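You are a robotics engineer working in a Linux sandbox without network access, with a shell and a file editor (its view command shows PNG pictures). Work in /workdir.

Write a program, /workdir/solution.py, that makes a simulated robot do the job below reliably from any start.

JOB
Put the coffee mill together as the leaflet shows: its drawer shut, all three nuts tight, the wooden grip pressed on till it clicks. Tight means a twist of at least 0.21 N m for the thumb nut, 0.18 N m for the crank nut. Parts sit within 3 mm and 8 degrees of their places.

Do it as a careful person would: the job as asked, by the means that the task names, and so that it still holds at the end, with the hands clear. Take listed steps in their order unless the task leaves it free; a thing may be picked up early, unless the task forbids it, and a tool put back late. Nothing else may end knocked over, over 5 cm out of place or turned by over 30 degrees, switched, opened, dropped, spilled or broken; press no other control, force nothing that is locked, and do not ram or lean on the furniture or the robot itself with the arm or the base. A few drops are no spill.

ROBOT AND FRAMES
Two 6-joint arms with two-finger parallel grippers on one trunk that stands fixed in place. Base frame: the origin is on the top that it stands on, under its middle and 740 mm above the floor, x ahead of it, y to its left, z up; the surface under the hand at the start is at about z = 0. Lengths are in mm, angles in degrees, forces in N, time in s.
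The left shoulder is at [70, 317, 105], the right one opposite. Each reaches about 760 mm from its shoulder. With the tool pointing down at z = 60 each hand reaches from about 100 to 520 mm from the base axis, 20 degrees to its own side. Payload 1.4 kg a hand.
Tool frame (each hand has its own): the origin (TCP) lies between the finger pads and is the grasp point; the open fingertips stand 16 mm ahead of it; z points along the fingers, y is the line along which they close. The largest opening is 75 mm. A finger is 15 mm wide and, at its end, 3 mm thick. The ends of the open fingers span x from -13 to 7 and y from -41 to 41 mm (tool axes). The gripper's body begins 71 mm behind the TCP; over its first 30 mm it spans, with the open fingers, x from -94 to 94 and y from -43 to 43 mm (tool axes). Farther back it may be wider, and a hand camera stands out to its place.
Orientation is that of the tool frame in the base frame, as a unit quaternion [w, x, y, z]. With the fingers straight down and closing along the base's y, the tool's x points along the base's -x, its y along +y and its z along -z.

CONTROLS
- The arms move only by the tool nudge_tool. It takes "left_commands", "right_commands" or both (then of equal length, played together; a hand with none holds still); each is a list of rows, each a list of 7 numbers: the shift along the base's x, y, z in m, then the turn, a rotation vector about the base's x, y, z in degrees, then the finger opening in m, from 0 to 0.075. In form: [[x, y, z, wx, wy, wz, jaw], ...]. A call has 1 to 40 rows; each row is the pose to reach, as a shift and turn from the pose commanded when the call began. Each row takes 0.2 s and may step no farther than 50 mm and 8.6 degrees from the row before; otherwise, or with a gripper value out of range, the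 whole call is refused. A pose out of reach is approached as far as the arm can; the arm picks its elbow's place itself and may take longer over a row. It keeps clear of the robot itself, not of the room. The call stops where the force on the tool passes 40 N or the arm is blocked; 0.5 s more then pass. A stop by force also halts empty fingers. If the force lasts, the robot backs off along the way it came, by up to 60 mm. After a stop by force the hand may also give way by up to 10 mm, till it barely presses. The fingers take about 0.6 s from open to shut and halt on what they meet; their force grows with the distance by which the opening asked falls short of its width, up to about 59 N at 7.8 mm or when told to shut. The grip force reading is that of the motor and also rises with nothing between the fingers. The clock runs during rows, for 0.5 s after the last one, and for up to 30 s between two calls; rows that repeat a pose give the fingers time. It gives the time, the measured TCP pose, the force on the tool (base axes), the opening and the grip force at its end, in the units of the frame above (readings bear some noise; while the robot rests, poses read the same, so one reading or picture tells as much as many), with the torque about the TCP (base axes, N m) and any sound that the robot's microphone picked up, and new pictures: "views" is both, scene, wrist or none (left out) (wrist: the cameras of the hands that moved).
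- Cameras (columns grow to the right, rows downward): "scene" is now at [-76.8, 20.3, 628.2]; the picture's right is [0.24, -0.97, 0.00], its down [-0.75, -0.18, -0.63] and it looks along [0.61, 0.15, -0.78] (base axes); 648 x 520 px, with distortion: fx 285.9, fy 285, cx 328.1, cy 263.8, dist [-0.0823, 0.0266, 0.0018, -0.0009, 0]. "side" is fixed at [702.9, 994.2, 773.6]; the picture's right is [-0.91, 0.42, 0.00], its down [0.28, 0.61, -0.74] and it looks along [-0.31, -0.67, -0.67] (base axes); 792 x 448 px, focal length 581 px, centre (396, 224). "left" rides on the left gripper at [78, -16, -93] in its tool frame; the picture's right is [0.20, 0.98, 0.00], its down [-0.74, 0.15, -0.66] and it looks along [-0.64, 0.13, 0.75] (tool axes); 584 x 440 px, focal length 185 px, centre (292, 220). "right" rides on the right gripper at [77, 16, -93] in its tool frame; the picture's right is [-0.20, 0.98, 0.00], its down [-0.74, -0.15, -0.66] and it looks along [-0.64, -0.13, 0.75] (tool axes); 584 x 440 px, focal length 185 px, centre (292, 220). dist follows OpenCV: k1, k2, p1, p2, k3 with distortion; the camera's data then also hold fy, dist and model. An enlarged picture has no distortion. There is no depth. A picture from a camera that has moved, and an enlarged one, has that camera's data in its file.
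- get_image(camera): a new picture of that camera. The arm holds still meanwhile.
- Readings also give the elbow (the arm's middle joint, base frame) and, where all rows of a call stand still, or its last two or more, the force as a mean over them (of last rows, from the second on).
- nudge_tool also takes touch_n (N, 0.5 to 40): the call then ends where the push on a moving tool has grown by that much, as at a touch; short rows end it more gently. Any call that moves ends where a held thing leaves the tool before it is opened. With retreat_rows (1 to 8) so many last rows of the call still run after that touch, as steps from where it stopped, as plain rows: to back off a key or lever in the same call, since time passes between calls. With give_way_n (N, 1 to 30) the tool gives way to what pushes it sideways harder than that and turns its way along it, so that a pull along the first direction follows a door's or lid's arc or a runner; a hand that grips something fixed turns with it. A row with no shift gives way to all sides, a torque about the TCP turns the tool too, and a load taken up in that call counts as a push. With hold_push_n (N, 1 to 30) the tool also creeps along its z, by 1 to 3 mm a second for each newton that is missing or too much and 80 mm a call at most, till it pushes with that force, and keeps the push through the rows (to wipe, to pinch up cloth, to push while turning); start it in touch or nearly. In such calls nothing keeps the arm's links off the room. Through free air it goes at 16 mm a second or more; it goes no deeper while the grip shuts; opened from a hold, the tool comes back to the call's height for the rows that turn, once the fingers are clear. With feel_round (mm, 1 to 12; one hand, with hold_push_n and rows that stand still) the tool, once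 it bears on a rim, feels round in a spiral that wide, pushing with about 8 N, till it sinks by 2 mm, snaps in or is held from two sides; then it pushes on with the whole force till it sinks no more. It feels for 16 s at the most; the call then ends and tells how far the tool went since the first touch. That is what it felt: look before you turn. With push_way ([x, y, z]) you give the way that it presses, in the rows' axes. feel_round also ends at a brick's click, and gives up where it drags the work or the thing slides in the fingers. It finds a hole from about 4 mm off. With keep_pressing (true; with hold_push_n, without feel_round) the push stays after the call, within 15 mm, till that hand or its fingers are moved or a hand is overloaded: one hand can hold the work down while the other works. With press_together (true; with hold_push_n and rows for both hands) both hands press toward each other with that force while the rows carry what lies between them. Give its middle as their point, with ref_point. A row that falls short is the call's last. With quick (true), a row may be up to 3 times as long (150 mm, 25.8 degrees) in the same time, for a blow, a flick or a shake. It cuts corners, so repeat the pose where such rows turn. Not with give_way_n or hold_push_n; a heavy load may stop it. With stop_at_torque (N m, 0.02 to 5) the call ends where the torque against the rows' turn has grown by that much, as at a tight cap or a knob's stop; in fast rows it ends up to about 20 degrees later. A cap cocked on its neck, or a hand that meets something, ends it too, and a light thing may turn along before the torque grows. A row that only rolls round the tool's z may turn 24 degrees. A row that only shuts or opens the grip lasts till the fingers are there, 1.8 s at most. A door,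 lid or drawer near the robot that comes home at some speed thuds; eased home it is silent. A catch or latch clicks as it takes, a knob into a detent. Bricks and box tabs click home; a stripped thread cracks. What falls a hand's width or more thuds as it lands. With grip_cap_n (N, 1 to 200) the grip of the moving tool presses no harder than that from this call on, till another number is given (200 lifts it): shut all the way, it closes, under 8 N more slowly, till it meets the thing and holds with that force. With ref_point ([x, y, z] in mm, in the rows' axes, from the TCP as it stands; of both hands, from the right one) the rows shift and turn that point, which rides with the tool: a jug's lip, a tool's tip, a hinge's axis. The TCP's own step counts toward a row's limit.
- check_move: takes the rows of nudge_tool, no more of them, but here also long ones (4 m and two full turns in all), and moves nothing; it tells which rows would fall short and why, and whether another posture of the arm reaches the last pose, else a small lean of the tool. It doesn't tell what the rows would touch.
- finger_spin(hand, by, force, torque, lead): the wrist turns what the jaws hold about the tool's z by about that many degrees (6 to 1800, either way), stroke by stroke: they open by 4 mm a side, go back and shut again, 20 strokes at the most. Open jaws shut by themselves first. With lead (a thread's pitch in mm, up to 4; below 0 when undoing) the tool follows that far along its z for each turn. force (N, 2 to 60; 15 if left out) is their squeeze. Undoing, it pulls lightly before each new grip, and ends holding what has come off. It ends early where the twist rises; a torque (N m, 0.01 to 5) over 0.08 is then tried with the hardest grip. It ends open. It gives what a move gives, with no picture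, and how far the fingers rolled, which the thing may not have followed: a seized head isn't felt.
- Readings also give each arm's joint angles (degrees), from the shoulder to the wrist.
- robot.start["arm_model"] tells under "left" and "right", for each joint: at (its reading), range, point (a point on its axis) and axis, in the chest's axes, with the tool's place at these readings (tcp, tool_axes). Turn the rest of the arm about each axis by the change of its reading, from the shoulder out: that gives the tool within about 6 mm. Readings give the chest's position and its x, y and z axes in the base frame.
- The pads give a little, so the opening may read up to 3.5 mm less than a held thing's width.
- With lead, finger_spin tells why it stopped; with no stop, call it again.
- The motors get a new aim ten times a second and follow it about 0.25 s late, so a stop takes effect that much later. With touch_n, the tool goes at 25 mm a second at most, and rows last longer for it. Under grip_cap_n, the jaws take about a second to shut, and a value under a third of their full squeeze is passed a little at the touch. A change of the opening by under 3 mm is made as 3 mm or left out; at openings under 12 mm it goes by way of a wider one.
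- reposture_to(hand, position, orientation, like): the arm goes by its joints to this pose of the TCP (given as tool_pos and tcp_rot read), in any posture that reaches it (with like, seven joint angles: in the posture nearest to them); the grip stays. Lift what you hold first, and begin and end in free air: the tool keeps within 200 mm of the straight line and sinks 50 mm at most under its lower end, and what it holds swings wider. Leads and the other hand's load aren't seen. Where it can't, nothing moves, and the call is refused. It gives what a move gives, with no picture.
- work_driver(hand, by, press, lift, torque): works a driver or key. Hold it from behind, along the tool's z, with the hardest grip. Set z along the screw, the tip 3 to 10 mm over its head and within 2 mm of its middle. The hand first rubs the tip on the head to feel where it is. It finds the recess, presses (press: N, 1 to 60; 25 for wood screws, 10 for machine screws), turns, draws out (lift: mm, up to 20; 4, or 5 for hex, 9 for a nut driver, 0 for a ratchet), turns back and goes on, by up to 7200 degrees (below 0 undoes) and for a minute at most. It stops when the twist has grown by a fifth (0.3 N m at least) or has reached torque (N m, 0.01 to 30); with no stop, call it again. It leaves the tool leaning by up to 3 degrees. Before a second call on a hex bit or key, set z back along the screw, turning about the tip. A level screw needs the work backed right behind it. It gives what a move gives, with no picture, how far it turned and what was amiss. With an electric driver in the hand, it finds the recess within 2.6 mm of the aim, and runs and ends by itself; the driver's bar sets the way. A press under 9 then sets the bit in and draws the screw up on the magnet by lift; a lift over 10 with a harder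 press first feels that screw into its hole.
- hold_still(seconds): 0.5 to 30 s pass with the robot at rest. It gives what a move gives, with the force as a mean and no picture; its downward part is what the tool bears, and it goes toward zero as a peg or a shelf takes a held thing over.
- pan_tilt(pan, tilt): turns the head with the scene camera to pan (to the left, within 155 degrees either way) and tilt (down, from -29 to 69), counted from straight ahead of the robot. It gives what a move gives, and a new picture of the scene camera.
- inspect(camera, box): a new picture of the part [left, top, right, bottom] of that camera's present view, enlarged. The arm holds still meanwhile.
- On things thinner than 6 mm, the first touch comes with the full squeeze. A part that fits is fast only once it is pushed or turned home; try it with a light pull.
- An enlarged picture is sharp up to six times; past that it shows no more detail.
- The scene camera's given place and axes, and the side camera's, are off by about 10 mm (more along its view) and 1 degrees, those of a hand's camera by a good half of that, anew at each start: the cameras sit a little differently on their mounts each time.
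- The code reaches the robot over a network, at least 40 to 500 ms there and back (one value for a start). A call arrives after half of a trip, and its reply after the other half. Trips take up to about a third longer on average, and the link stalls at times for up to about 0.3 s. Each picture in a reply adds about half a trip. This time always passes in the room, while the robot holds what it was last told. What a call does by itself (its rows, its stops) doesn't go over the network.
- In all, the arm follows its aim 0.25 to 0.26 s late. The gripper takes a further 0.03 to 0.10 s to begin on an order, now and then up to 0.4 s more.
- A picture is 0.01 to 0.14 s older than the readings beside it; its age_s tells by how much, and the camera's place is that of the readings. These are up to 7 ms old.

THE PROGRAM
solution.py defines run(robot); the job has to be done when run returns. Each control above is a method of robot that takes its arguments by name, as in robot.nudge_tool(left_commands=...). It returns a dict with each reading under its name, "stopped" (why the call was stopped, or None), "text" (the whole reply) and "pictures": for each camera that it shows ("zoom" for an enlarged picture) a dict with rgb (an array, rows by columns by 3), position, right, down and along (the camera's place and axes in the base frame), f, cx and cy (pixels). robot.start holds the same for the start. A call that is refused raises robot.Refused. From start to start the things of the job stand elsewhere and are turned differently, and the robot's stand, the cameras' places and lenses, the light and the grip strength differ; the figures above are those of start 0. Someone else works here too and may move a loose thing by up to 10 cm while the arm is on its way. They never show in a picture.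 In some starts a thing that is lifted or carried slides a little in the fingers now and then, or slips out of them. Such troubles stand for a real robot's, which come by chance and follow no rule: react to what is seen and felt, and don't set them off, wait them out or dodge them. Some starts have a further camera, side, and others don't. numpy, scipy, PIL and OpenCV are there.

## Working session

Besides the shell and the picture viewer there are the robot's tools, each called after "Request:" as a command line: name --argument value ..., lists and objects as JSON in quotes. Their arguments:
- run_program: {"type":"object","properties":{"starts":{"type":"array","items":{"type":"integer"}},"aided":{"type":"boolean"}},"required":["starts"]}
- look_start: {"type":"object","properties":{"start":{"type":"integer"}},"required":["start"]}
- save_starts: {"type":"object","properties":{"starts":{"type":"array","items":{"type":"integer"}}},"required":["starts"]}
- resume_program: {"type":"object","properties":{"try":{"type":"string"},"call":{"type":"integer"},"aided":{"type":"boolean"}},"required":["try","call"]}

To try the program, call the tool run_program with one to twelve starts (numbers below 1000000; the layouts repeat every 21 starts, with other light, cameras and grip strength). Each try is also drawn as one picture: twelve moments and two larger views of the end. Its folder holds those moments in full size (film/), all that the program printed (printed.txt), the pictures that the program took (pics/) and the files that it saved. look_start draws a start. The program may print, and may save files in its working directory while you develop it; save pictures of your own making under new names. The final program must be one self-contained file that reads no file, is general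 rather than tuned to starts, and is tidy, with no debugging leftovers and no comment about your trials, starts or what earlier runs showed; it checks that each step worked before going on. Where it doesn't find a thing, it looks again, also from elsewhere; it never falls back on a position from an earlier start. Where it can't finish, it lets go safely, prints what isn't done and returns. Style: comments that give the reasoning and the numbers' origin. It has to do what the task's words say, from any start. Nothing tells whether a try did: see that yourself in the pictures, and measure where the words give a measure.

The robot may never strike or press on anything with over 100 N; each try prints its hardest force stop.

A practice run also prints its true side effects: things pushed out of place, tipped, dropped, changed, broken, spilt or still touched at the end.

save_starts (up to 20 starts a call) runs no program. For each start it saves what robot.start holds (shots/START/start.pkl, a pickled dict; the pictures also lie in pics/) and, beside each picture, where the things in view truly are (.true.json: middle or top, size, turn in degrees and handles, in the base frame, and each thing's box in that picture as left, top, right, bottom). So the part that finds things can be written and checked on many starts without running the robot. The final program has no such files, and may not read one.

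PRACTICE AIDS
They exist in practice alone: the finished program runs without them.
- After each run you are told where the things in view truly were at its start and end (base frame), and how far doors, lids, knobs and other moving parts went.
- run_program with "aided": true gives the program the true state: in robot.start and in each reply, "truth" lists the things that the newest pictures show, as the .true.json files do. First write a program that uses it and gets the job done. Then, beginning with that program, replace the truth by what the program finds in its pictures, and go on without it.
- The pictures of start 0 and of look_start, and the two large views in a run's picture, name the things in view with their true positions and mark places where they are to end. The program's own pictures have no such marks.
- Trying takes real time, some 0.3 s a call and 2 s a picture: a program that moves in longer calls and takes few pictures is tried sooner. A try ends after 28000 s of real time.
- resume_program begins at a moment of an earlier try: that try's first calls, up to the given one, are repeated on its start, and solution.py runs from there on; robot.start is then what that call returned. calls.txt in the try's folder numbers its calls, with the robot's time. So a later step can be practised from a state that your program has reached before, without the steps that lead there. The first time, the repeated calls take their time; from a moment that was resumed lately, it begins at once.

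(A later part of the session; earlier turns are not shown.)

```bash
cd /workdir && cat src/i_survey.py
```

```text
# --------------------------------------------------------------------------------------
# Finding the things.
# --------------------------------------------------------------------------------------

WANTED = (LEAFLET, CASE, BLOCK, SPINDLE, DRAWER, HOPPER, CRANK, COVER, BURR, GRIND_RING, GRIP, THUMB_NUT, THUMB_NUT,
          CRANK_NUT, LOCK_RING, CONE, SLEEVE, WASHER)


def parked(side, azimuth):
    """Drawn back and up, over everything but the leaflet."""
    return pose(ARM_FOOT[side] * (1, 1, 0) + 190 * along(azimuth) + 270 * Z, tool_rot(azimuth, 45))


class Survey(Bench):
    def __init__(self, robot):
        super().__init__(robot)
        self.table = None           # the table's outline, as far as it has been seen
        self.refuted = []           # faint finds that a closer look didn't bear out
        self.spindle_drawn = False  # till it has been drawn out, the spindle is found by its block

    def missing(self):
        kinds = list(WANTED)
        for thing in self.things:
            if thing.kind in kinds and not thing.unsure:
                kinds.remove(thing.kind)
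        return kinds

    def surroundings(self):
        """The wall behind the leaflet, and a ceiling over whatever hasn't been found yet."""
        blocks = []
        missing = [kind for kind in self.missing() if kind is not LEAFLET]
        if missing:
            tallest = max(SPINDLE_IN_BLOCK + SPINDLE_LENGTH if kind is BLOCK else apply(kind.stances[0], kind.mesh.points)[:, 2].max() for kind in missing)
            blocks.append(placed_blocks([slab(-2000, 2000, -2000, 2000, 0, tallest)], np.eye(4)))
        if LEAFLET not in self.missing():
            T = self.the(LEAFLET).T
            edge = max(((self.table - T[:2, 3]) @ T[:2, 1]).max(), LEAFLET.blocks[0, 1] * 2)
            walls = [T @ pose((0, edge, 0))]
            # The leaflet may stand 7 degrees askew, so the table's far edge is heeded too. That is traced to within 20 mm.
            for corner, side in zip(self.table, np.roll(self.table, -1, 0) - self.table):
                if norm(side) > 100 and abs(wrap(heading(side) + 180 - yaw_of(T))) < 25:
                    walls.append(flat(*corner, heading(side) + 180) @ pose((0, -20, 0)))
            blocks += [placed_blocks([slab(-2000, 2000, 0, 500, 0, 2000)], wall) for wall in walls]
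        return blocks

    def on_table(self, points):
        """How far inside the table's outline these points lie."""
        sides = np.roll(self.table, -1, 0) - self.table
        inward = np.c_[-sides[:, 1], sides[:, 0]] / np.linalg.norm(sides, axis=1, keepdims=True)
        return ((np.atleast_2d(points)[:, None, :2] - self.table) * inward).sum(2).min(1)

    @staticmethod
    def off_limits(point):
        return min(norm(point - foot) for foot in ARM_FOOT.values()) > 900

    def trace_table(self, colours):
        rim = colours.view.on_level(colours.table_hull, 0)[:, :2]
        rim = np.vstack([rim] + ([] if self.table is None else [self.table]))
        self.table = cv2.convexHull(np.clip(rim, -2000, 2000).astype(np.float32))[:, 0].astype(float)

    def park(self, *arms, avoid=None):
        """Out of the scene camera's way, and clear of the balls to avoid: straight ahead, or as near to that as may be."""
        for arm in arms or self.arms.values():
            room, outward = self.room(arm), np.sign(ARM_FOOT[arm.side][1])
            places = [parked(arm.side, outward * azimuth) for azimuth in (5, 18, 32, -10, 48, 65, 85, 105)]

            def clearance(T):
                if avoid is None:
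                    return min(room.at(T, 75), 35)
                return min(room.at(T, 75), 35, least_gap(self.arm_balls(arm.side, solve_arm(arm.side, T), 75), avoid) - 25)

            # While the other arm has a thing in hand, this one stays where it is if it may.
            here = [T for T in places if apart(T, arm.T)[0] < 15 and arm.other.held]
            T = max(here + places, key=clearance)
            if apart(T, arm.T)[0] > 15:
                self.travel(arm, T)

    @staticmethod
    def lay(thing, view, fit):
        """Take a thing's place from a fit. A camera's aim is good to 0.15 degrees on the head and
        0.6 on a hand, which tells the more the flatter it looks across the table."""
        thing.lying = on_the_table(view, thing.kind, fit.T, thing.lying)
        sight = thing.middle - view.camera[:3, 3]
        thing.doubt = 2 + math.radians(0.15 if view.name == "scene" else 0.6) * (sight @ sight) / abs(sight[2])

    def identify(self, colours, blob, kinds, toppled=False):
        """Which of these kinds shows on this blob, by its colours and then by its edges. Gives the thing or None."""
        view, guesses = colours.view, []
        for kind in set(kinds):
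            if colours.area(kind.paint, blob) > 0.2 * kind.paint_area and (kind is not SPINDLE or self.spindle_drawn):
                for stance in kind.stances[:None if toppled else 1]:
                    guesses += [(score, kind, T) for score, T in colours.guess(kind, stance, blob)[:3] if score > 0.25]
        guesses.sort(key=lambda guess: -guess[0])
        best, found = 1.15, None
        for score, kind, T in guesses[:12 if toppled else 6]:
            if score < guesses[0][0] - 0.25:
                continue
            thing = Thing(kind, T, self)
            slide = 1.5 + kind.radius / 15
            prior = self.bearings.doubt(view, thing.placed, thing.middle) * 0.25 + spread((slide, slide, 0.3), (0.2, 0.2, 6))
            fit = locate(view, kind.mesh, T, prior + rocking(kind, T), thing.middle, self.others_than(near=thing.middle),
                         (0, -6, 6) if kind.radius > 40 or on_its_side(T) else (0,), 3)
            score, shown = colours.agreement(kind.mesh, fit.T)
            self.note(kind, fit, score, shown)
            if fit.cover > 0.35 and score[0] > 0.4 and shown[0] > 0.35 and fit.cover + score[0] > best:
                self.lay(thing, view, fit)
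                best, found = fit.cover + score[0], thing
                # The corner of a half hidden thing can pass for a small one with a merit of up to 1.3.
                thing.faint, thing.tumbled = best < 1.38 or shown[0] < 0.8, toppled and thing.loose
                refuted = any(other.kind is kind and norm(other.middle - thing.middle) < 15 for other in self.refuted)
                if thing.faint and refuted or shown[0] < (0.45 if best > 1.45 else 0.65) or self.off_limits(thing.middle):
                    found = None
                elif thing.tumbled:
                    thing.doubt = max(thing.doubt, 10)      # so that it gets a closer look
        return found

    def find_leaflet(self, colours):
        """It is too like the wall to be told by its colour, so its foot is looked for."""
        view, best, found = colours.view, 1.2, None
        bare = colours.like("table")
        for T in colours.straight_feet(420):
            fit = locate(view, LEAFLET.mesh, T, spread((12, 5, 8), (0.6, 0.6, 2), T), tries=3)
            # The fit may catch on the printed frame, so it only tells the place along the foot's line.
            T = shifted(T, T[:3, 0] * (T[:3, 0] @ (on_the_table(view, LEAFLET, fit.T, T) - T)[:3, 3]))
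            # A strip of table lies before its foot; behind the board none shows.
            front, face = (view.project(apply(T, [(x, y, z) for x in range(-200, 201, 10) for y, z in rows]))
                           for rows in ([(-20, 0)], [(10, 17), (35, 60), (70, 120), (130, 225)]))
            free = view.sample(front, 1 - colours.covered) * view.inside(front)
            score = (view.sample(front, bare) * free).sum() / (free.sum() + 3) - 3 * view.sample(face, bare).mean()
            self.note(LEAFLET, fit, [score], [free.mean()])
            if fit.cover > 0.45 and fit.cover + score > best:
                best, found = fit.cover + score, Thing(LEAFLET, T, self)
        if found:
            self.things.append(found)
            self.cover(colours, found)

    def note(self, *a):
        pass

    def adopt(self, thing):
        self.things.append(thing)
        if thing.kind is CASE:
            self.bearings.forget_case(thing.lying, 20, 3)
        if thing.kind is BLOCK and not self.spindle_drawn:
            self.things.append(self.spindle_in_block())

    def spindle_in_block(self):
        return Thing(SPINDLE, shifted(self.the(BLOCK).T, SPINDLE_IN_BLOCK * Z), self)

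    def search(self, name, kinds=WANTED, toppled=False, keen=False):
        """Look for the missing ones of these kinds with a camera. Gives the wide picture's colours."""
        wide = self.colours(self.look(name))
        if name == "scene":
            self.trace_table(wide)
        if LEAFLET in kinds and LEAFLET in self.missing():
            self.find_leaflet(wide)
        if SPINDLE in kinds and SPINDLE in self.missing() and BLOCK not in self.missing():
            # It may have slipped straight back into its hole.
            spindle = self.spindle_in_block()
            seen = self.sight_loose(spindle, name)
            self.things += [spindle] * bool(seen and seen[1].cover > 0.5)
        tried = []
        while True:
            wanted = [kind for kind in self.missing() if kind in kinds and kind is not LEAFLET]
            blobs = [(blob, wide.view.on_level(blob.mean(0), 0)) for blob in wide.blobs(keen)] if wanted else []
            blobs = [(blob, p) for blob, p in blobs if all(norm(p - before) > 12 for before in tried)
                     and not self.off_limits(p) and norm(p - wide.view.camera[:3, 3]) < wide.view.f * 4.5
                     and (any(wide.area(kind.paint, blob) > 0.1 * kind.paint_area for kind in wanted)
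                          or keen and len(blob) < 200 and all(norm((p - thing.middle)[:2]) > thing.kind.radius + 20 for thing in self.things))]
            if not blobs or len(tried) > 40:
                return wide
            blob, p = blobs[0]
            tried.append(p)
            close = self.colours(self.look(name, wide.view.on_level(blob, 10), 25))
            for blob in close.blobs():
                # What touches the picture's edge gets a picture of its own.
                mine = close.view.inside(blob, 12).all() or norm(close.view.on_level(blob.mean(0), 0) - p) < 40
                while mine and len(blob) > 30:
                    thing = self.identify(close, blob, [kind for kind in wanted if kind in self.missing()], toppled)
                    if not thing:
                        break
                    self.adopt(thing)
                    self.cover(wide, thing)
                    self.cover(close, thing)
                    blob = blob[close.covered[blob[:, 1], blob[:, 0]] == 0]

    def viewpoints(self, arm, target, distances):
        """Tool poses from which the hand camera sees a point above its fingers, nearest first."""
        room, eye = self.room(arm), self.bearings.mount(arm.side)[:3, 3]
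        bearing = heading(target - ARM_FOOT[arm.side])
        for distance in distances:
            found = []
            for swing, down, skew in itertools.product((0, -35, 35, -70, 70), (30, 42, 54, 66, 78), (0, -25, 25)):
                R = tool_rot(bearing + swing + skew, 80 - down)
                T = pose(target - distance * rz(bearing + swing) @ ry(down)[:, 0] - R @ eye, R)
                if slack(arm.side, T) > 5 and room.at(T, 75) > 22:
                    ray = np.linspace(apply(T, eye), target, 40)[:-3]
                    if gaps_to(room.solids, np.c_[ray, np.zeros(len(ray))]).min() > 5:
                        found.append(T)
            if found:
                yield found

    def calibrate(self, arm, count=5):
        """Sight the case from postures as unlike each other as may be."""
        target = apply(self.the(CASE).T, (0, 0, 92))
        rings = self.viewpoints(arm, target, (210, 270, 340, 420, 510, 610, 720))
        poses = [T for ring_ in itertools.islice(rings, 2) for T in ring_]
        joints = np.array([solve_arm(arm.side, T) for T in poses]).reshape(-1, 6) * (1, 1, 1, 1, 1, 0.6)
        order, unlike = [], -np.abs(joints - np.median(joints, 0)).sum(1) if poses else []
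        while len(order) < min(len(poses), count + 4):
            distances = np.linalg.norm(joints - joints[np.argmax(unlike)], axis=1)
            order, unlike = order + [int(np.argmax(unlike))], np.minimum(unlike, distances) if order else distances
        before, done, misses = (self.bearings.x.copy(), self.bearings.P.copy()), set(), 0
        # The first fit starts from farthest off. Caught on the wrong edges, it covers up to half
        # of the outline and spoils all later ones; so it has to be good, and to be borne out.
        for k, least in [(k, least) for least in (0.62, 0.53) for k in order]:
            if k in done or len(done) == count:
                continue
            try:
                self.travel(arm, poses[k])
            except Trouble:
                continue
            if self.sight_case(arm.side, 0.45 if done else least):
                done.add(k)
            elif done:
                misses += 1
            if misses > 2 * len(done) - 1 > 0:
                self.bearings.x, self.bearings.P, done, misses = before[0].copy(), before[1].copy(), set(), 0
        if len(done) < 2:
            raise Trouble(f"the {arm.side} hand's camera can't make out the case")

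    def go_and_see(self, target, distances):
        """Bring a hand camera to where it sees a point, steeply and from near by. Gives that arm, or None."""
        options = [(norm(T[:3, 3] - target) + 200 * abs(T[2, 2] + 0.9), arm, T) for arm in self.arms.values()
                   if not arm.held for T in next(self.viewpoints(arm, target, distances), [])]
        for _, arm, T in sorted(options, key=lambda option: option[0])[:3]:
            try:
                self.travel(arm, T)
                return arm
            except Trouble:
                continue
        return None

    def glimpsed(self):
        """A thing that needs a closer look, or None."""
        return next((thing for thing in self.things if (thing.faint or thing.doubt > 9) and (thing.loose or thing.kind is BLOCK)), None)

    def find_all(self, toppled=False):
        """Search till nothing is missing: with the scene camera, then with the hands behind whatever hid the table from it."""
        ticks = np.arange(-900, 900, 25.0)
        cells = np.array([(x, y, 8) for x in ticks for y in ticks])
        reach = np.min([np.linalg.norm(cells - foot, axis=1) for foot in ARM_FOOT.values()], 0)
        cells = cells[(reach < 800) & (reach > 65) & (self.on_table(cells) > 10)]
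        cells = cells[gaps_to(self.room(self.arms["left"]).solids, np.c_[cells, np.full(len(cells), 8)]).min(1) > 0]
        # The parts were laid out around the case, so the cells near it are the likeliest.
        unseen = np.exp(-np.linalg.norm(cells - self.the(CASE).middle, axis=1) / 250)

        def sweep(name, keen=False):
            wide = self.search(name, toppled=toppled, keen=keen)
            at = wide.view.project(cells)
            near = wide.view.inside(at) & (wide.view.local(cells)[:, 2] > 20) & (np.linalg.norm(wide.view.local(cells), axis=1) < wide.view.f * 4)
            # A blob that wasn't recognised stays worth another look.
            unseen[near] *= 1 - 0.9 * wide.view.sample(at[near], wide.like("table") * (1 - wide.covered))

        sweep("scene")
        for _ in range(30):
            glimpsed = self.glimpsed()
            if glimpsed:
                arm = self.confirm(glimpsed)
            elif self.missing():
                nearness = np.exp(-(np.linalg.norm(cells[:, None] - cells, axis=2) / 50) ** 2).astype(np.float32)
                k = int(np.argmax(unseen * (nearness @ unseen)))
                unseen *= 1 - 0.6 * nearness[k]
                arm = self.go_and_see(cells[k], (260, 340, 430, 530))
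            else:
                return
            # An arm hides other things from the scene camera when it is out than when it is parked.
            for name in (arm.side, "scene") if arm else ():
                if self.missing():
                    sweep(name, keen=not glimpsed)
            if arm and self.missing():
                self.park(arm)
                sweep("scene")
        if self.missing():
            raise Trouble("not found: " + ", ".join(kind.name for kind in self.missing()))

    def confirm(self, thing):
        """Take a closer look at what was seen faintly or from afar. Gives the arm that looked, or None."""
        arm = self.go_and_see(thing.middle, (220, 280, 340))
        seen = arm and self.sight_loose(thing, arm.side)
        if seen:
            self.lay(thing, *seen)
            if thing.kind is BLOCK and not self.spindle_drawn:
                self.the(SPINDLE).lying = self.spindle_in_block().lying
        elif arm and thing.faint:
            self.refuted.append(thing)
            self.forget(thing)
        thing.faint, thing.doubt = False, min(thing.doubt, 9)
        return arm

    def forget(self, thing):
        """While the spindle is found by its block, the two are forgotten together."""
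        pair = (BLOCK, SPINDLE) if thing.kind in (BLOCK, SPINDLE) and not self.spindle_drawn else ()
        self.things = [other for other in self.things if other is not thing and other.kind not in pair]

    def find_case(self, name):
        """Sight the case, which may have been nudged or even moved."""
        for shift, turn, least in ((0.3, 0.2, 0.45), (4, 3, 0.5), (35, 10, 0.55)):
            before = self.bearings.P.copy()
            self.bearings.loosen_case(shift, turn)
            if self.sight_case(name, least):
                return True
            self.bearings.P = before
        return False

    def check_things(self):
        """Someone else works here too: see that no bare table shows where a thing was, and find what has gone."""
        view = self.look("scene")
        bare = Colours(view, self.table_tints["scene"]).like("table")
        for thing in [thing for thing in self.things if thing.loose or thing.kind in (CASE, BLOCK)]:
            points, paints, shown = patches(view, thing.kind.mesh, thing.T, self.others_than(thing, near=thing.middle), 80)
            at = view.project(apply(thing.T, points[shown & (paints != "mirror")]))
            at = at[view.sample(at, view.blind) == 0]
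            if len(at) < 12 or view.sample(at, bare).mean() < (0.1 if thing.kind is CASE else 0.25 if thing.kind.radius > 25 else 0.5):
                continue
            if thing.kind is CASE:
                self.find_case("scene")
                continue
            seen = thing.loose and self.sight_loose(thing, "scene")
            if seen:
                self.lay(thing, *seen)
            else:
                self.forget(thing)
        if self.missing():
            self.search("scene", toppled=True)
        if self.missing() or self.glimpsed():
            self.park()
            self.find_all(toppled=True)

    def look_round(self, kind, *others):
        """Find one big thing, if need be with the head turned; others are taken along."""
        pan, tilt = self.robot.start["head pan, tilt"]
        self.search("scene", (kind, *others))
        for aside, up in ((20, 8), (-20, 8), (45, 0), (-45, 0), (0, 20)):
            if kind in self.missing():
                self.turn_head(pan + aside, tilt - up)
                self.search("scene", (kind,))
                self.turn_head(pan, tilt)
        if kind in self.missing():
            raise Trouble(f"the {kind.name} isn't in sight")

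    def survey(self):
        for arm in self.arms.values():
            if not self.things and arm.T[2, 3] < 240:
                arm.line(shifted(arm.T, 20 * Z))
                arm.follow([arm.true_q, solve_arm(arm.side, parked(arm.side, arm.q[0]))], rest=1)
            for jaw in (45, 75):
                arm.grip(jaw)
                self.sight_fingers(arm)
        self.look_round(LEAFLET, CASE)
        self.park()
        self.look_round(CASE, BLOCK)
        self.sight_case("scene")
        for arm in sorted(self.arms.values(), key=lambda arm: norm(ARM_FOOT[arm.side] - self.the(CASE).middle)):
            self.calibrate(arm)
            self.park(arm)
        # The scene camera's place is better known now, so what it saw is looked at anew.
        self.sight_case("scene")
        leaflet = self.the(LEAFLET)
        self.things, self.table, self.refuted = [self.the(CASE)], None, []
        self.search("scene", (LEAFLET,))
        if LEAFLET in self.missing():
            self.things.append(leaflet)
        self.find_all()
```

```bash
cd /workdir && cat src/f_room.py src/g_rig.py
```

```text
# --------------------------------------------------------------------------------------
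# Keeping clear. The arm is a heap of balls (x, y, z, radius); everything else is blocks.
# --------------------------------------------------------------------------------------

def finger_balls():
    balls = []
    for z in (13.9, 10, 5, 0, -6, -13, -21, -30, -40, -50):
        front, back, thick = (np.interp(z, FINGER[:, 0], FINGER[:, k]) for k in (2, 3, 5))
        radius = thick / 2
        count = int((front - back) / max(5, 1.5 * radius)) + 1
        balls += [(x, radius, z, radius) for x in np.linspace(back + 0.7 * radius, front - 0.7 * radius, count)]
    return np.array(balls + [(x, 16, -60, 12) for x in np.linspace(-84, -4, 6)])


FINGER_BALLS = finger_balls()
FINGERS = slice(12, 12 + 2 * len(FINGER_BALLS))         # where they are among a whole arm's balls
# The rack housing and the motor behind it, each with 3 mm to spare.
BODY_BALLS = np.array([(x, y, -74, 15) for x in np.linspace(-79, -9, 5) for y in np.linspace(-34, 34, 5)]
                      + [(-44, 0, z, 34) for z in (-100, -125, -150)] + [(-76, 0, -105, 20)])
# What is always there: the head's pole, and the arms' columns and foot plates.
POLE = [post(45, 0, 70), post(28, 70, 700)]
FOOT = [post(52, 0, 150), slab(-39, 39, -102, 102, 0, 11)]
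FIXTURES = [lathe([(52, 0), (52, 20), (28, 70)], "black", False, 12), lathe([(26, z) for z in range(0, 560, 60)], "black", False, 12).at(pose(R=ry(-16)))] + [
    mesh.at(flat(*ARM_FOOT[side][:2])) for side in SIDES
    for mesh in (cuboid(-37, 37, -101, 101, 0, 8, "black"), lathe([(42, 0), (56, 80), (56, 150)], "black", False, 12))]
SPHERE = np.array([unit(v) for v in itertools.product((-1, 0, 1), repeat=3) if any(v)])


def hand_balls(gap, camera):
    one = FINGER_BALLS + (0, gap / 2, 0, 0)
    stalk = [(*(vec(-16, 0, -110) * (1 - share) + camera * share), 8) for share in np.linspace(0.1, 0.85, 7)]
    return np.vstack([one, one * (1, -1, 1, 1), BODY_BALLS, stalk, [(*(camera + (5, 0, -6)), 19)]])


def link_balls(side, q):
    """Balls of the upper arm, forearm and wrist, with 8 mm to spare; and the tool's pose."""
    shoulder, elbow, wrist, cross, T = arm_points(side, q)
    knee = elbow + rz(q[0]) @ ry(q[1] + q[2]) @ vec(FOREARM[0], 0, 55)
    steps = np.linspace(0, 1, 5)[:, None]
    centres = np.vstack([shoulder + (0.2 + 0.8 * steps) * (elbow - shoulder), knee + steps * (wrist - knee), (wrist + cross) / 2, cross])
    return np.c_[centres, [50] * 5 + [42] * 5 + [45, 45]], T


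def placed_blocks(blocks, T):
    """Blocks in the base frame: x, y, cosine, sine, half length, half width, rounding, bottom, top."""
    blocks = np.asarray(blocks, float)
    centres = apply(T, np.c_[blocks[:, :2], np.zeros(len(blocks))])
    return np.c_[centres[:, :2], np.tile(T[:2, 0], (len(blocks), 1)), blocks[:, 2:5], blocks[:, 5:] + T[2, 3]]


def gaps_to(blocks, balls):
    """The distance from each ball (rows) to each block (columns); below 0 they overlap."""
    dx, dy = balls[:, :1] - blocks[:, 0], balls[:, 1:2] - blocks[:, 1]
    u = np.abs(dx * blocks[:, 2] + dy * blocks[:, 3]) - blocks[:, 4]
    v = np.abs(dy * blocks[:, 2] - dx * blocks[:, 3]) - blocks[:, 5]
    aside = np.hypot(np.maximum(u, 0), np.maximum(v, 0)) + np.minimum(np.maximum(u, v), 0) - blocks[:, 6]
    above = np.maximum(blocks[:, 7] - balls[:, 2:3], balls[:, 2:3] - blocks[:, 8])
    return np.hypot(np.maximum(aside, 0), np.maximum(above, 0)) + np.minimum(np.maximum(aside, above), 0) - balls[:, 3:]


def blocks_near(blocks, balls):
    reach = blocks[:, 4:7].sum(1, keepdims=True) + 60
    return ((blocks[:, :2] + reach > balls[:, :2].min(0)) & (blocks[:, :2] - reach < balls[:, :2].max(0))).all(1)


def least_gap(balls, others):
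    return float((cdist(balls[:, :3], others[:, :3]) - balls[:, 3:] - others[:, 3]).min())


def balls_of(kind):
    """Balls that fill a part's blocks, for when it is carried."""
    balls = []
    for x, y, a, b, rounding, low, high in kind.blocks:
        half = vec(a + rounding, b + rounding, (high - low) / 2)
        radius = min(half.min(), 12)
        grid = [np.linspace(-h + radius, h - radius, math.ceil((h - radius) / max(radius, 6)) + 1) for h in half]
        for u, v, w in itertools.product(*grid):
            out = math.hypot(u, v) / max(rounding - radius, 1e-6) if a == b == 0 else 0
            balls.append((x + u / max(out, 1), y + v / max(out, 1), (low + high) / 2 + w, radius))
    return np.array(balls)


class Room:
    """What one arm has to keep clear of, and paths through it."""

    def __init__(self, side, camera, blocks, other_arm, limits=()):
        self.side, self.camera, self.other_arm = side, camera, other_arm
        own, other = (placed_blocks(FOOT, flat(*ARM_FOOT[name][:2])) for name in (side, SIDES[side == "left"]))
        self.column, self.solids = own[:1], np.vstack([placed_blocks(POLE, np.eye(4)), own[1:], other, *blocks])
        self.robot = np.vstack([self.solids[:len(POLE)], own, other, placed_blocks([post(75, 0, 400)], flat(*other[0, :2]))])
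        self.limits = np.vstack([np.empty((0, 9)), *limits])        # the wall and the like, which the upper arm can't reach
        self._hands = {}

    def balls(self, q, gap, load=None):
        """The arm at these true joint angles; `load` is balls in the tool frame."""
        if gap not in self._hands:
            self._hands[gap] = hand_balls(gap, self.camera)
        hand = self._hands[gap] if load is None else np.vstack([self._hands[gap], load])
        links, T = link_balls(self.side, q)
        return np.vstack([links, np.c_[apply(T, hand[:, :3]), hand[:, 3]]])

    def gaps(self, q, balls):
        """The clearance of each ball."""
        links, hand = balls[:FINGERS.start], balls[FINGERS.start:]
        gaps = balls[:, 2] - balls[:, 3]
        # With the wrist over its own column, the controller no longer knows which way to swing.
        own = min(gaps_to(self.column, hand).min() - 3, least_gap(hand[-40:], links[:4]),
                  ((links[[9, 11], :2] - ARM_FOOT[self.side][:2]) @ along(q[0])[:2]).min() - 50)
        # The controller itself keeps the arm off the robot, so a third of the margin does there.
        gaps[0] = min(gaps[0], 3 * own, gaps_to(self.limits, balls[4:]).min(initial=999))
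        if self.other_arm is not None:
            # It wants up to 45 mm between the arms, and the usual margin of 18 then leaves 55.
            gaps[0] = min(gaps[0], 0.4 * (least_gap(balls[::2], self.other_arm) - 10))
        near = blocks_near(self.solids, balls)
        return np.minimum(gaps, gaps_to(self.solids[near], balls).min(1)) if near.any() else gaps

    def crowding(self, balls):
        """By how much the arm comes within 55 mm of the robot, where the controller may refuse to go."""
        return max(55 - gaps_to(self.robot, balls[5::2]).min(), 0)

    def at_joints(self, q, gap, load=None):
        return float(self.gaps(q, self.balls(q, gap, load)).min())

    def at(self, T, gap, load=None):
        """The clearance at a tool pose; -99 if it is out of reach."""
        q = solve_arm(self.side, T)
        return -99.0 if q is None or (q < JOINT_LOW).any() or (q > JOINT_HIGH).any() else self.at_joints(q, gap, load)

    def free_share(self, a, b, gap, load, margin):
        """How much of the straight run between two sets of joint angles keeps the margin."""
        # The most that any point of the arm moves, in mm for each degree of each joint.
        travel = float(np.abs(b - a) @ vec(11, 11, 8, 5, 3.5, 2.2))
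        done = good = 0.0
        while done < travel:
            clear = self.at_joints(a + (b - a) * done / travel, gap, load)
            if clear < margin:
                return good / travel
            good = done
            done += max(6.0, min(clear, 60) - margin / 2)
        return 1.0

    def path(self, a, b, gap, load=None, margin=18):
        """Joint angles to pass through from a to b, or None. Grows a tree from each end till they meet."""
        # The ends may lie close to things, so each first rises to where the margin holds.
        ends = [self.way_out(q, gap, load, margin) for q in (a, b)]
        margin = min(margin, *(self.at_joints(end[-1], gap, load) - 1 for end in ends))
        if margin < 2:
            return None

        def share(p, q):
            return self.free_share(p, q, gap, load, margin)

        def grow(tree, goal, partly):
            """Gives the new branch, if it gets to the goal."""
            branch = min(tree, key=lambda branch: norm(branch[-1] - goal))
            got = share(branch[-1], goal)
            if got == 1 or partly and got * norm(goal - branch[-1]) > 6:
                tree.append(branch + [goal if got == 1 else branch[-1] + 0.75 * got * (goal - branch[-1])])
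                return tree[-1] if got == 1 else None

        dice = np.random.default_rng(0)
        trees = [[[end[-1]]] for end in ends]
        way = [ends[0][-1], ends[1][-1]] if share(ends[0][-1], ends[1][-1]) == 1 else None
        for attempt in range(2000):
            if way:
                break
            # Halfway and higher is tried first; later the guesses stray ever farther.
            guess = a + (b - a) * dice.uniform(-0.1, 1.1, 6) + dice.normal(0, min(8 + attempt, 40), 6) - vec(0, 20, 5, 15, 0, 0) * dice.uniform(0, 1.5)
            guess = np.clip(guess, JOINT_LOW + vec(0, 0, 15, 0, 0, 0), JOINT_HIGH)
            # The hand never points within 40 degrees of straight up.
            if guess[1:4].sum() > 40 and self.at_joints(guess, gap, load) >= margin:
                grown = [grow(tree, guess, attempt > 60) for tree in trees]
                if all(grown):
                    way = grown[0] + grown[1][-2::-1]
        if way is None:
            return None
        short = [way[0]]
        while len(way) > 1:
            way = way[next(k for k in range(len(way) - 1, 0, -1) if k == 1 or share(way[0], way[k]) == 1):]
            short.append(way[0])
        return ends[0][:-1] + short + ends[1][-2::-1]

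    def way_out(self, q, gap, load, margin):
        """Short steps from q, to ever more clearance, till the margin holds."""
        way, clear = [q], self.at_joints(q, gap, load)
        while clear < margin + 2 and len(way) < 16:
            T = forward(self.side, way[-1])
            inward = unit((ARM_FOOT[self.side] - T[:3, 3]) * (1, 1, 0))
            directions = [unit(d) for d in (Z, -T[:3, 2], Z + inward, inward, Z - inward, Z + T[:3, 1], Z - T[:3, 1], inward - Z / 4)]
            # Fingers that straddle something gain nothing till they are past it.
            for count in range(1, 7):
                gaps = [self.at(shifted(T, 8 * count * d), gap, load) for d in directions]
                if max(gaps, default=-99) > clear + 0.3:
                    break
                directions = [d for d, kept in zip(directions, gaps) if kept > clear - 0.7]
            else:
                break
            way += [solve_arm(self.side, shifted(T, 8 * (k + 1) * directions[np.argmax(gaps)])) for k in range(count)]
            clear = max(gaps)
        return way


# --------------------------------------------------------------------------------------
# The robot. Callers give and get true poses; the calibration turns them into readings.
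# --------------------------------------------------------------------------------------

class Trouble(Exception):
    """A step didn't work as planned."""


class Barred(Trouble):
    """The controller wouldn't go where a plan leads; nothing has been tried yet."""


class Arm:
    def __init__(self, side, rig):
        self.side, self.rig = side, rig
        self.q = self.read = self.aim = None                   # read joints and pose, commanded pose
        self.gap = self.buckled = None                         # read opening; whether the elbow is bent the wrong way
        self.jaw = 75.0                                        # commanded opening
        self.held = self.hold = self.grasp = None              # the thing, its pose in the tool frame, how it was taken

    def take(self, reply):
        w, *xyz = reply[self.side + "_tcp_rot"]
        R = Rotation.from_quat([*xyz, w]).as_matrix()
        joints = joints_from_reading(self.side, reply[self.side + "_joint angles"])
        by_joints, self.buckled = forward(self.side, joints), joints[2] < FOREARM_BEND - 3
        # Both readings of the orientation are rounded, so their mean is better than either.
        self.read = pose(reply[self.side + "_tool_pos"], between(pose(R=R), by_joints, 0.5)[:3, :3])
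        q = solve_arm(self.side, self.read)
        self.q, self.gap = joints if q is None else q, reply[self.side + "_finger_gap"]
        if self.aim is None:
            self.aim = self.read

    @property
    def T(self):
        return self.rig.bearings.tool(self.side, self.q)

    @property
    def other(self):
        return self.rig.arms[SIDES[self.side == "left"]]

    @property
    def true_q(self):
        return self.q + self.rig.bearings.bend(self.side, self.q)

    @property
    def aimed(self):
        """The true pose that the present command stands for."""
        q = solve_arm(self.side, self.aim)
        return self.rig.bearings.tool(self.side, self.q if q is None else q)

    def command_for(self, T):
        q = solve_arm(self.side, T)
        q = None if q is None else self.rig.bearings.reading_for(self.side, q)
        if q is None or q[2] < FOREARM_BEND + 7:
            raise Trouble("a pose is out of reach")
        return forward(self.side, q)

    def rows(self, aims, jaws):
        return {self.side + "_commands": [[float(v) for v in (*(A[:3, 3] - self.aim[:3, 3]) / 1000, *rotvec(A @ inv(self.aim)), np.clip(jaw, 0, 75) / 1000)]
                                          for A, jaw in zip(aims, jaws)]}

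    def may_reach(self, T, jaw):
        return "no clear posture" not in self.rig.robot.check_move(**self.rows([self.command_for(T)], [jaw]))["text"]

    def play(self, aims, jaws=None, pressing=False, **options):
        """Send commanded poses as rows, with an opening for each. Only a stop on torque is no trouble."""
        jaws = np.broadcast_to(self.jaw if jaws is None else jaws, len(aims))
        for first in range(0, len(aims), 40):
            part = slice(first, first + 40)
            try:
                reply = self.rig.take(self.rig.robot.nudge_tool(**self.rows(aims[part], jaws[part]), **options))
            except self.rig.robot.Refused as refusal:
                raise Trouble(f"a move was refused: {refusal}") from refusal
            self.aim, self.jaw = aims[part][-1], float(jaws[part][-1])
            distance, angle = apart(self.aim, self.read)
            if reply["stopped"] or distance > 70 or "out of reach" in reply["text"] and (angle > 20 or not pressing and distance > 15):
                self.aim = self.read
                if "stop_at_torque" in options and re.search("torque|twist", reply["stopped"] or ""):
                    break
                raise Trouble(reply["stopped"] or ("the arm would meet the robot" if "would meet" in reply["text"] else "the arm couldn't follow"))
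        return reply

    def glide(self, aims, pace=1.0, jaw=None, rest=0):
        """Run through commanded poses, easing in and out. At pace 1 a row is 40 mm or 7.5 degrees."""
        aims = [self.aim] + list(aims)
        marks = np.cumsum([0] + [max(d / 40, a / 7.5, 1e-6) for d, a in map(apart, aims, aims[1:])]) / pace
        rows = []
        for start, end in itertools.pairwise(np.linspace(0, marks[-1], math.ceil(marks[-1] / 33) + 1)):
            count = math.ceil(end - start + min(2.0, 1.5 * (end - start)))
            speeds = np.minimum(1, np.minimum(np.arange(count) + 1, count - np.arange(count)) / 3)
            for mark in start + (end - start) * np.cumsum(speeds) / speeds.sum():
                k = min(max(np.searchsorted(marks, mark), 1), len(aims) - 1)
                rows.append(between(aims[k - 1], aims[k], (mark - marks[k - 1]) / (marks[k] - marks[k - 1])))
        if self.q[2] < FOREARM_BEND + 18:
            # From a straight arm the controller may bend the elbow either way, which shows after some 10 mm.
            count = next((k for k, q in enumerate(solve_arm(self.side, T) for T in rows) if q is not None and q[2] > FOREARM_BEND + 22), 0)
            if count:
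                self.play(rows[:count], jaw)
                rows = rows[count:]
        self.unbuckle()
        return self.play(rows + rows[-1:] * rest, jaw)

    def unbuckle(self):
        if self.buckled:
            *xyz, w = Rotation.from_matrix(self.read[:3, :3]).as_quat()
            self.rig.take(self.rig.robot.reposture_to(hand=self.side, position=self.read[:3, 3].tolist(), orientation=[float(v) for v in (w, *xyz)],
                                                      like=reading_from_joints(self.side, self.q)))
            self.aim = self.read

    def line(self, *poses, speed=100, jaw=None, rest=0):
        """Straight lines through true poses, at up to `speed` mm/s."""
        return self.glide([self.command_for(T) for T in poses], speed / 200, jaw, rest)

    def follow(self, path, pace=1.0, jaw=None, rest=0):
        """Along a path of true joint angles."""
        dense = [a + (b - a) * share for a, b in itertools.pairwise(path)
                 for share in np.linspace(0, 1, math.ceil(np.abs(b - a).max() / 4) + 2)[1:]]
        return self.glide([forward(self.side, self.rig.bearings.reading_for(self.side, q)) for q in dense], pace, jaw, rest)

    def trim(self, share=1.0):
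        """Rows are relative, so a load's droop is made good by counting from where the hand is."""
        self.aim = between(self.aim, self.read, share)

    def grip(self, jaw, **options):
        return self.play([self.aim] * 2, jaw, **options)


class Rig:
    def __init__(self, robot):
        self.robot = robot
        self.arms = {side: Arm(side, self) for side in SIDES}
        self.take(robot.start)
        self.lenses = dict(robot.start["pictures"])
        self.bearings = Bearings({side: inv(self.arms[side].read) @ camera_pose(self.lenses[side]) for side in SIDES})

    def take(self, reply):
        for arm in self.arms.values():
            if arm.side + "_tool_pos" in reply:
                arm.take(reply)
        return reply

    def turn_head(self, pan, tilt):
        reply = self.take(self.robot.pan_tilt(pan=float(pan), tilt=float(np.clip(tilt, -29, 69))))
        self.lenses["scene"] = reply["pictures"]["scene"]

    def given(self, name):
        return camera_pose(self.lenses["scene"]) if name == "scene" else self.arms[name].q.copy()

    def box_around(self, name, points):
        """The box of that camera's picture that holds these points, of the picture's own shape."""
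        lens = self.lenses[name]
        size = vec(*lens["rgb"].shape[1::-1])
        if points is None:
            return [0, 0, *size]
        local = apply(inv(self.bearings.camera(name, self.given(name))), points)
        rays = np.clip(local[:, :2] / np.maximum(local[:, 2:], 10), -1.7, 1.7)
        k1, k2 = lens.get("dist", (0, 0))[:2]
        squares = (rays ** 2).sum(1, keepdims=True)
        at = rays * (1 + k1 * squares + k2 * squares ** 2) * lens["f"] + (lens["cx"], lens["cy"])
        low, high = np.clip(at.min(0), 0, size), np.clip(at.max(0), 0, size)
        half = size / 2 * np.clip(((high - low) / size).max(), 1 / 6, 1)      # sharp up to six times
        middle = np.clip((low + high) / 2, half, size - half)
        return [*(middle - half), *(middle + half)]

    def look(self, name, points=None, around=0.0):
        """A picture, enlarged to show these points with `around` mm to spare."""
        if points is not None:
            points = np.atleast_2d(points)
            points = (points[::len(points) // 200 + 1, None] + around * np.vstack([np.eye(3), -np.eye(3)])).reshape(-1, 3)
        box = [float(v) for v in self.box_around(name, points)]
        picture = self.robot.inspect(camera=name, box=box)["pictures"]["zoom"]
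        given = camera_pose(picture) if name == "scene" else self.given(name)
        view = View(picture, self.bearings.camera(name, given))
        view.name, view.given = name, given
        if name != "scene":
            view.hiders = [finger_mesh(self.arms[name].gap).at(inv(self.bearings.mount(name)))]
        return view

    def renew(self, view):
        """Bring a view's camera pose up to date with the calibration."""
        view.camera = self.bearings.camera(view.name, view.given)
        return view
```

```bash
cd /workdir && cat src/h_bench.py
```

```text
# --------------------------------------------------------------------------------------
# The bench: where the things are, and looking at them with the hand cameras.
# --------------------------------------------------------------------------------------

class Thing:
    """A part. It lies loose on the table, is held by an arm, or sits in the case."""

    def __init__(self, kind, T, bench):
        self.kind, self.bench, self.lying = kind, bench, T
        self.seat = self.holder = None          # its pose in the case's frame; the arm that holds it
        self.turned = 0.0                       # how far a nut has been screwed on
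        self.doubt = 5.0                        # how far off its place on the table may be
        self.faint = False                      # whether it was made out only poorly, or in part
        self.unsure = False                     # whether it is being looked for elsewhere, too
        self.tumbled = False                    # whether it may have come to rest in any of its stances

    def placed(self, x=None):
        """Its pose under a state of the calibration."""
        bearings = self.bench.bearings
        if self.holder:
            return bearings.tool(self.holder.side, self.holder.q, x) @ self.holder.hold
        if self.kind is CASE:
            return bearings.case(x)
        return self.lying if self.seat is None else bearings.case(x) @ self.seat

    T = property(placed)

    @property
    def middle(self):
        return apply(self.T, self.kind.middle)

    @property
    def loose(self):
        """Whether it may be picked up and put aside."""
        return self.seat is None and not self.holder and not self.in_block and self.kind not in (CASE, BLOCK, LEAFLET)

    @property
    def in_block(self):
        return self.kind is SPINDLE and self.seat is None and not self.holder and tilt_of(self.lying) < 20

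    @property
    def toppled(self):
        return self.loose and self.kind.stance(self.lying) > 0

    def blocks(self):
        if tilt_of(self.T) < 20:
            return placed_blocks(self.kind.blocks, flat(*self.T[:2, 3], yaw_of(self.T), self.T[2, 3]))
        # Tipped over, it takes up the box that holds it.
        frame = flat(*self.middle[:2], heading(self.T[:3, 2]))
        points = apply(inv(frame) @ self.T, self.kind.mesh.points)
        return placed_blocks([slab(*np.c_[points.min(0), points.max(0)].ravel())], frame)


def on_its_side(T):
    return bool(abs(T[2, 2]) < 0.7)


def rocking(kind, T):
    """On its side, the hopper rolls till a lug meets the table, and the spindle may show any face."""
    return spread(0, (0, 0, 10 * (kind in (HOPPER, SPINDLE) and on_its_side(T))), T)


def levelled(kind, T, rough):
    """A fitted pose, turned about its middle till it lies as the rough one does."""
    about, axis = apply(rough, kind.middle), 2 * on_its_side(rough)
    turn = heading(T[:3, axis]) - heading(rough[:3, axis]) if kind.period or axis else 0
    return shifted(turned(rough, turn * Z, about), apply(T, kind.middle) - about)


def set_like(kind, T, rough):
    """A pose, levelled and put as low as the rough one."""
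    T = levelled(kind, T, rough)
    return shifted(T, (rough - T)[2, 3] * Z)


def on_the_table(view, kind, T, rough):
    """A fitted pose, levelled and moved along the line of sight till it is as low as the rough one."""
    eye, middle = view.camera[:3, 3], apply(T, kind.middle)
    return shifted(levelled(kind, T, rough), (middle - eye) * (apply(rough, kind.middle) - middle)[2] / (middle - eye)[2])


class Bench(Rig):
    def __init__(self, robot):
        super().__init__(robot)
        self.things = []
        self.table_tints = {name: table_tint(View(picture)) for name, picture in self.lenses.items()}
        self.shunned = []                   # (side, tool pose, cost) of ways that were barred or went wrong
        self.front_evidence = 0.0           # how much better the case has fitted than its mirror image

    def surroundings(self):
        """Blocks to keep out of, besides the things."""
        return []

    def the(self, kind):
        return next(thing for thing in self.things if thing.kind is kind)

    def arm_balls(self, side, q, gap):
        """A whole arm, more coarsely."""
        links, T = link_balls(side, q)
        hand = hand_balls(gap, self.bearings.mount(side)[:3, 3])[::-3]
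        return np.vstack([links, np.c_[apply(T, hand[:, :3]), hand[:, 3] + 5]])

    def room(self, arm, skip=(), extra=()):
        other = arm.other
        blocks = [thing.blocks() for thing in self.things if thing not in skip and thing is not arm.held]
        return Room(arm.side, self.bearings.mount(arm.side)[:3, 3], blocks + list(extra),
                    self.arm_balls(other.side, other.true_q, other.gap), self.surroundings())

    def travel(self, arm, T, jaw=None, pace=1.0):
        """Go to a pose by a path that keeps clear of everything."""
        load = None
        if arm.held:
            load = balls_of(arm.held.kind)
            load[:, :3] = apply(arm.hold, load[:, :3])
        goal = solve_arm(arm.side, T)
        path = None if goal is None else self.room(arm).path(arm.true_q, goal, arm.gap if jaw is None else max(arm.gap, jaw), load)
        if path is None:
            raise Trouble("there is no free path")
        arm.follow(path, pace, jaw, rest=1)

    def others_than(self, *things, near=None):
        """The meshes that may hide something near a point."""
        return [(other.kind.mesh, other.T) for other in self.things
                if other not in things and norm((other.middle - near)[:2]) < 140 + other.kind.radius]

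    def look(self, name, points=None, around=0.0):
        return self.blank_arms(super().look(name, points, around))

    def look_at(self, thing, name, around):
        return self.look(name, apply(thing.T, thing.kind.mesh.points), max(around, thing.kind.margin))

    def blank_arms(self, view):
        for side, arm in self.arms.items():
            links, T = link_balls(side, arm.true_q)
            hand = hand_balls(arm.gap, self.bearings.mount(side)[:3, 3])
            hand[:, :3] = apply(T, hand[:, :3])
            for balls in (links[:5], links[4:6], links[5:10]) + (() if side == view.name else (links[9:], hand[:-8], hand[-8:])):
                fill(view.blind, view, (balls[:, None, :3] + balls[:, 3:, None] * SPHERE).reshape(-1, 3), grow=4)
        return view

    def colours(self, view, without=(), fixtures=FIXTURES):
        """A view's colours, with the robot and the known things covered."""
        colours = Colours(view, self.table_tints[view.name])
        for mesh in view.hiders:
            fill(colours.covered, view, apply(view.camera, mesh.points), mesh.faces, 1.5)
        for mesh in fixtures:
            fill(colours.covered, view, mesh.points, grow=5)
        for thing in self.things:
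            if thing not in without:
                self.cover(colours, thing)
        return colours

    @staticmethod
    def cover(colours, thing):
        mesh = thing.kind.mesh
        if thing.kind is LEAFLET:
            fill(colours.covered, colours.view, apply(thing.T, np.vstack([mesh.points, [(-210, 195, 0), (210, 195, 0)]])), grow=8)
        else:
            fill(colours.covered, colours.view, apply(thing.T, mesh.points), mesh.faces, 3.5)

    def spare(self, name, thing):
        """Millimetres to leave around a thing so that it is surely in an enlarged picture."""
        doubt = self.bearings.doubt(Viewpoint(name, self.given(name), self.bearings), thing.placed, thing.middle)
        return 4 + 3 * math.sqrt(np.trace(doubt[:3, :3]) / 3)

    def sight_case(self, name, least=0.45):
        """Learn from a picture of the case. Gives the fit, or None."""
        case = self.the(CASE)
        view = self.look_at(case, name, self.spare(name, case))
        others = self.others_than(case, near=case.middle)
        fit = self.bearings.learn(view, CASE.mesh, self.bearings.case, others, least=least)
        if fit and self.front_evidence < 0.5 and not any(thing.seat is not None for thing in self.things):
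            # Only the plinth, the label and the drawer's opening tell its front from its back.
            both = [refine([view], CASE.mesh, fit.T @ flat(0, 0, turn), spread(0.5, 0.2), case.middle, others) for turn in (0, 180)]
            self.front_evidence += both[0].cover - both[1].cover
            if self.front_evidence < 0:
                self.bearings.x[Bearings.PLACE[2]] += 180
                self.front_evidence *= -1
        return fit

    def sight_fingers(self, arm):
        """Learn the camera's mount from a picture of the fingers."""
        tips = [(x, y * (arm.gap / 2 + 8), z) for x, z in ((0, 15), (0, -35), (-35, -30)) for y in (-1, 1)]
        view = self.look(arm.side, apply(arm.T, tips), 14)
        view.hiders = []
        return self.bearings.learn(view, finger_mesh(arm.gap), lambda x: self.bearings.tool(arm.side, view.given, x),
                                   noise=spread(0.5, 0.3), least=0.6)

    def sight_loose(self, thing, name):
        """Fit a thing on the table about where it is thought to be. Gives the view and the fit, or None.
        Only a hand's camera gets near enough to tell a nut that is upside down."""
        kind, T, any_stance = thing.kind, thing.T, thing.tumbled and name != "scene"
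        view = self.look_at(thing, name, self.spare(name, thing) + 2.5 * thing.doubt)
        colours, others = self.colours(view, [thing], ()), self.others_than(thing, near=thing.middle)
        blurred = self.bearings.doubt(view, thing.placed, thing.middle)

        def fitted(guess, prior):
            # Far from the case, a hand may be up to 5 mm higher or lower than the calibration has it.
            fits = [locate(view, kind.mesh, guess, prior + rocking(kind, guess) + spread((0, 0, up), (up / 8, up / 8, 0)), apply(guess, kind.middle),
                           others, (0, -8, 8) if on_its_side(guess) else (0,), 4, restarts=6) for up in ((0.3,) if name == "scene" else (0.8, 4))]
            return fits[-1] if fits[-1].cover > fits[0].cover + 0.06 or fits[0].strain > 4 else fits[0]

        def guesses():
            yield T, blurred + spread((thing.doubt, thing.doubt, 0), (0.2, 0.2, 1.5 * thing.doubt))
            # Failing that, its colours show where to begin.
            for blob in colours.blobs()[:4] if thing.loose else ():
                if colours.area(kind.paint, blob) > 0.15 * kind.paint_area:
                    for stance in kind.stances if any_stance else [kind.stances[kind.stance(T)]]:
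                        for _, guess in colours.guess(kind, stance, blob)[:2]:
                            yield guess, blurred / 4 + spread((2, 2, 1), (0.2, 0.2, 6))

        found = []
        for guess, prior in guesses():
            fit = fitted(guess, prior)
            # Standing up, the spindle is too thin to show a colour.
            agreement = 1 if thing.in_block else colours.agreement(kind.mesh, fit.T)[0][0]
            if fit.cover > 0.4 and fit.strain < 6 and agreement > 0.3:
                found.append((fit.cover + agreement + 0.03 * (guess is T), guess, fit))
                if not any_stance:
                    break
        if not found:
            return None
        _, thing.lying, fit = max(found, key=lambda option: option[0])
        return view, fit

    def sight_seated(self, thing, name, shift, turn):
        """Fit a part that is on the mill, allowing it so much play. Gives the fit, or None."""
        kind = thing.kind
        view = self.look_at(thing, name, 8 + 2.5 * np.max(shift))
        pivot = thing.T[:3, 3]
        prior = self.bearings.doubt(view, thing.placed, pivot) + spread(shift, turn, self.bearings.case()) + spread(0.7, 0.2)
        fit = locate(view, kind.mesh, thing.T, prior, pivot, self.others_than(thing, near=thing.middle), tries=4, restarts=6)
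        return fit if fit.cover > 0.4 and fit.count > 40 and fit.strain < 5 else None

    def sight_spindle(self, name):
        """The spindle leans by up to 5 degrees, most of all under the crank. Gives its top as the
        rings and the hub around it show it, or None."""
        stack = [thing for thing in self.things if thing.kind in (SPINDLE, GRIND_RING, LOCK_RING, CRANK) and thing.seat is not None]
        C = self.bearings.case()
        mesh = join([SPINDLE_END] + [(CRANK_HUB if thing.kind is CRANK else thing.kind.mesh).at(pose((0, 0, FITTINGS[thing.kind].seat)))
                                     for thing in stack if thing.kind is not SPINDLE])
        view, foot = self.look(name, apply(C, mesh.points), 25), apply(C, (0, 0, SPINDLE_FOOT))
        prior = self.bearings.doubt(view, self.bearings.case, foot) + spread(1.2, (1.2, 1.2, 0))
        fit = locate(view, mesh, C, prior, foot, self.others_than(*stack, near=foot), tries=4, restarts=8)
        return apply(fit.T, (0, 0, SPINDLE_TOP)) if fit.cover > 0.4 and fit.strain < 5 else None

    def sight_held(self, arm, slip=1.0, tilt=3.0):
        """Measure how the thing sits in the fingers. The pads fix its sideways place, but it
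        may have slid on them or turned about the line on which they close."""
        thing = arm.held
        view = self.look_at(thing, arm.side, 4 + 4 * slip)
        prior = spread((0.15 * slip, 0.6, 1.5 * slip), (1.0, tilt * slip, 1.5), rz(heading(arm.T[:3, 1]) - 90))
        fit = locate(view, thing.kind.mesh, thing.T, prior, apply(arm.T, (0, 0, 8)), self.others_than(thing, near=thing.middle),
                     tries=3, restarts=6)
        if fit.cover < 0.4:
            return None
        arm.hold = inv(arm.T) @ fit.T
        return fit

    def sight_tilt(self, arm):
        """A hand's own camera hardly tells whether a thin rod tilts toward it, so another one is asked."""
        thing, pivot, closing = arm.held, apply(arm.T, (0, 0, 8)), arm.T[:3, 1]
        for name in ("scene", arm.other.side):
            view = self.look_at(thing, name, 12)
            prior = self.bearings.doubt(view, thing.placed, pivot) + spread(1.0, (0.3, 3, 0.3), rz(heading(closing) - 90))
            fit = locate(view, thing.kind.mesh, thing.T, prior, pivot, self.others_than(thing, near=thing.middle), tries=4, restarts=4)
            if fit.cover > 0.5 and closing @ fit.covariance[3:, 3:] @ closing < 1:
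                arm.hold = inv(arm.T) @ turned(thing.T, closing * (fit.step[3:] @ closing), pivot)
                self.sight_held(arm, tilt=0.3)
                return fit
        return None
```

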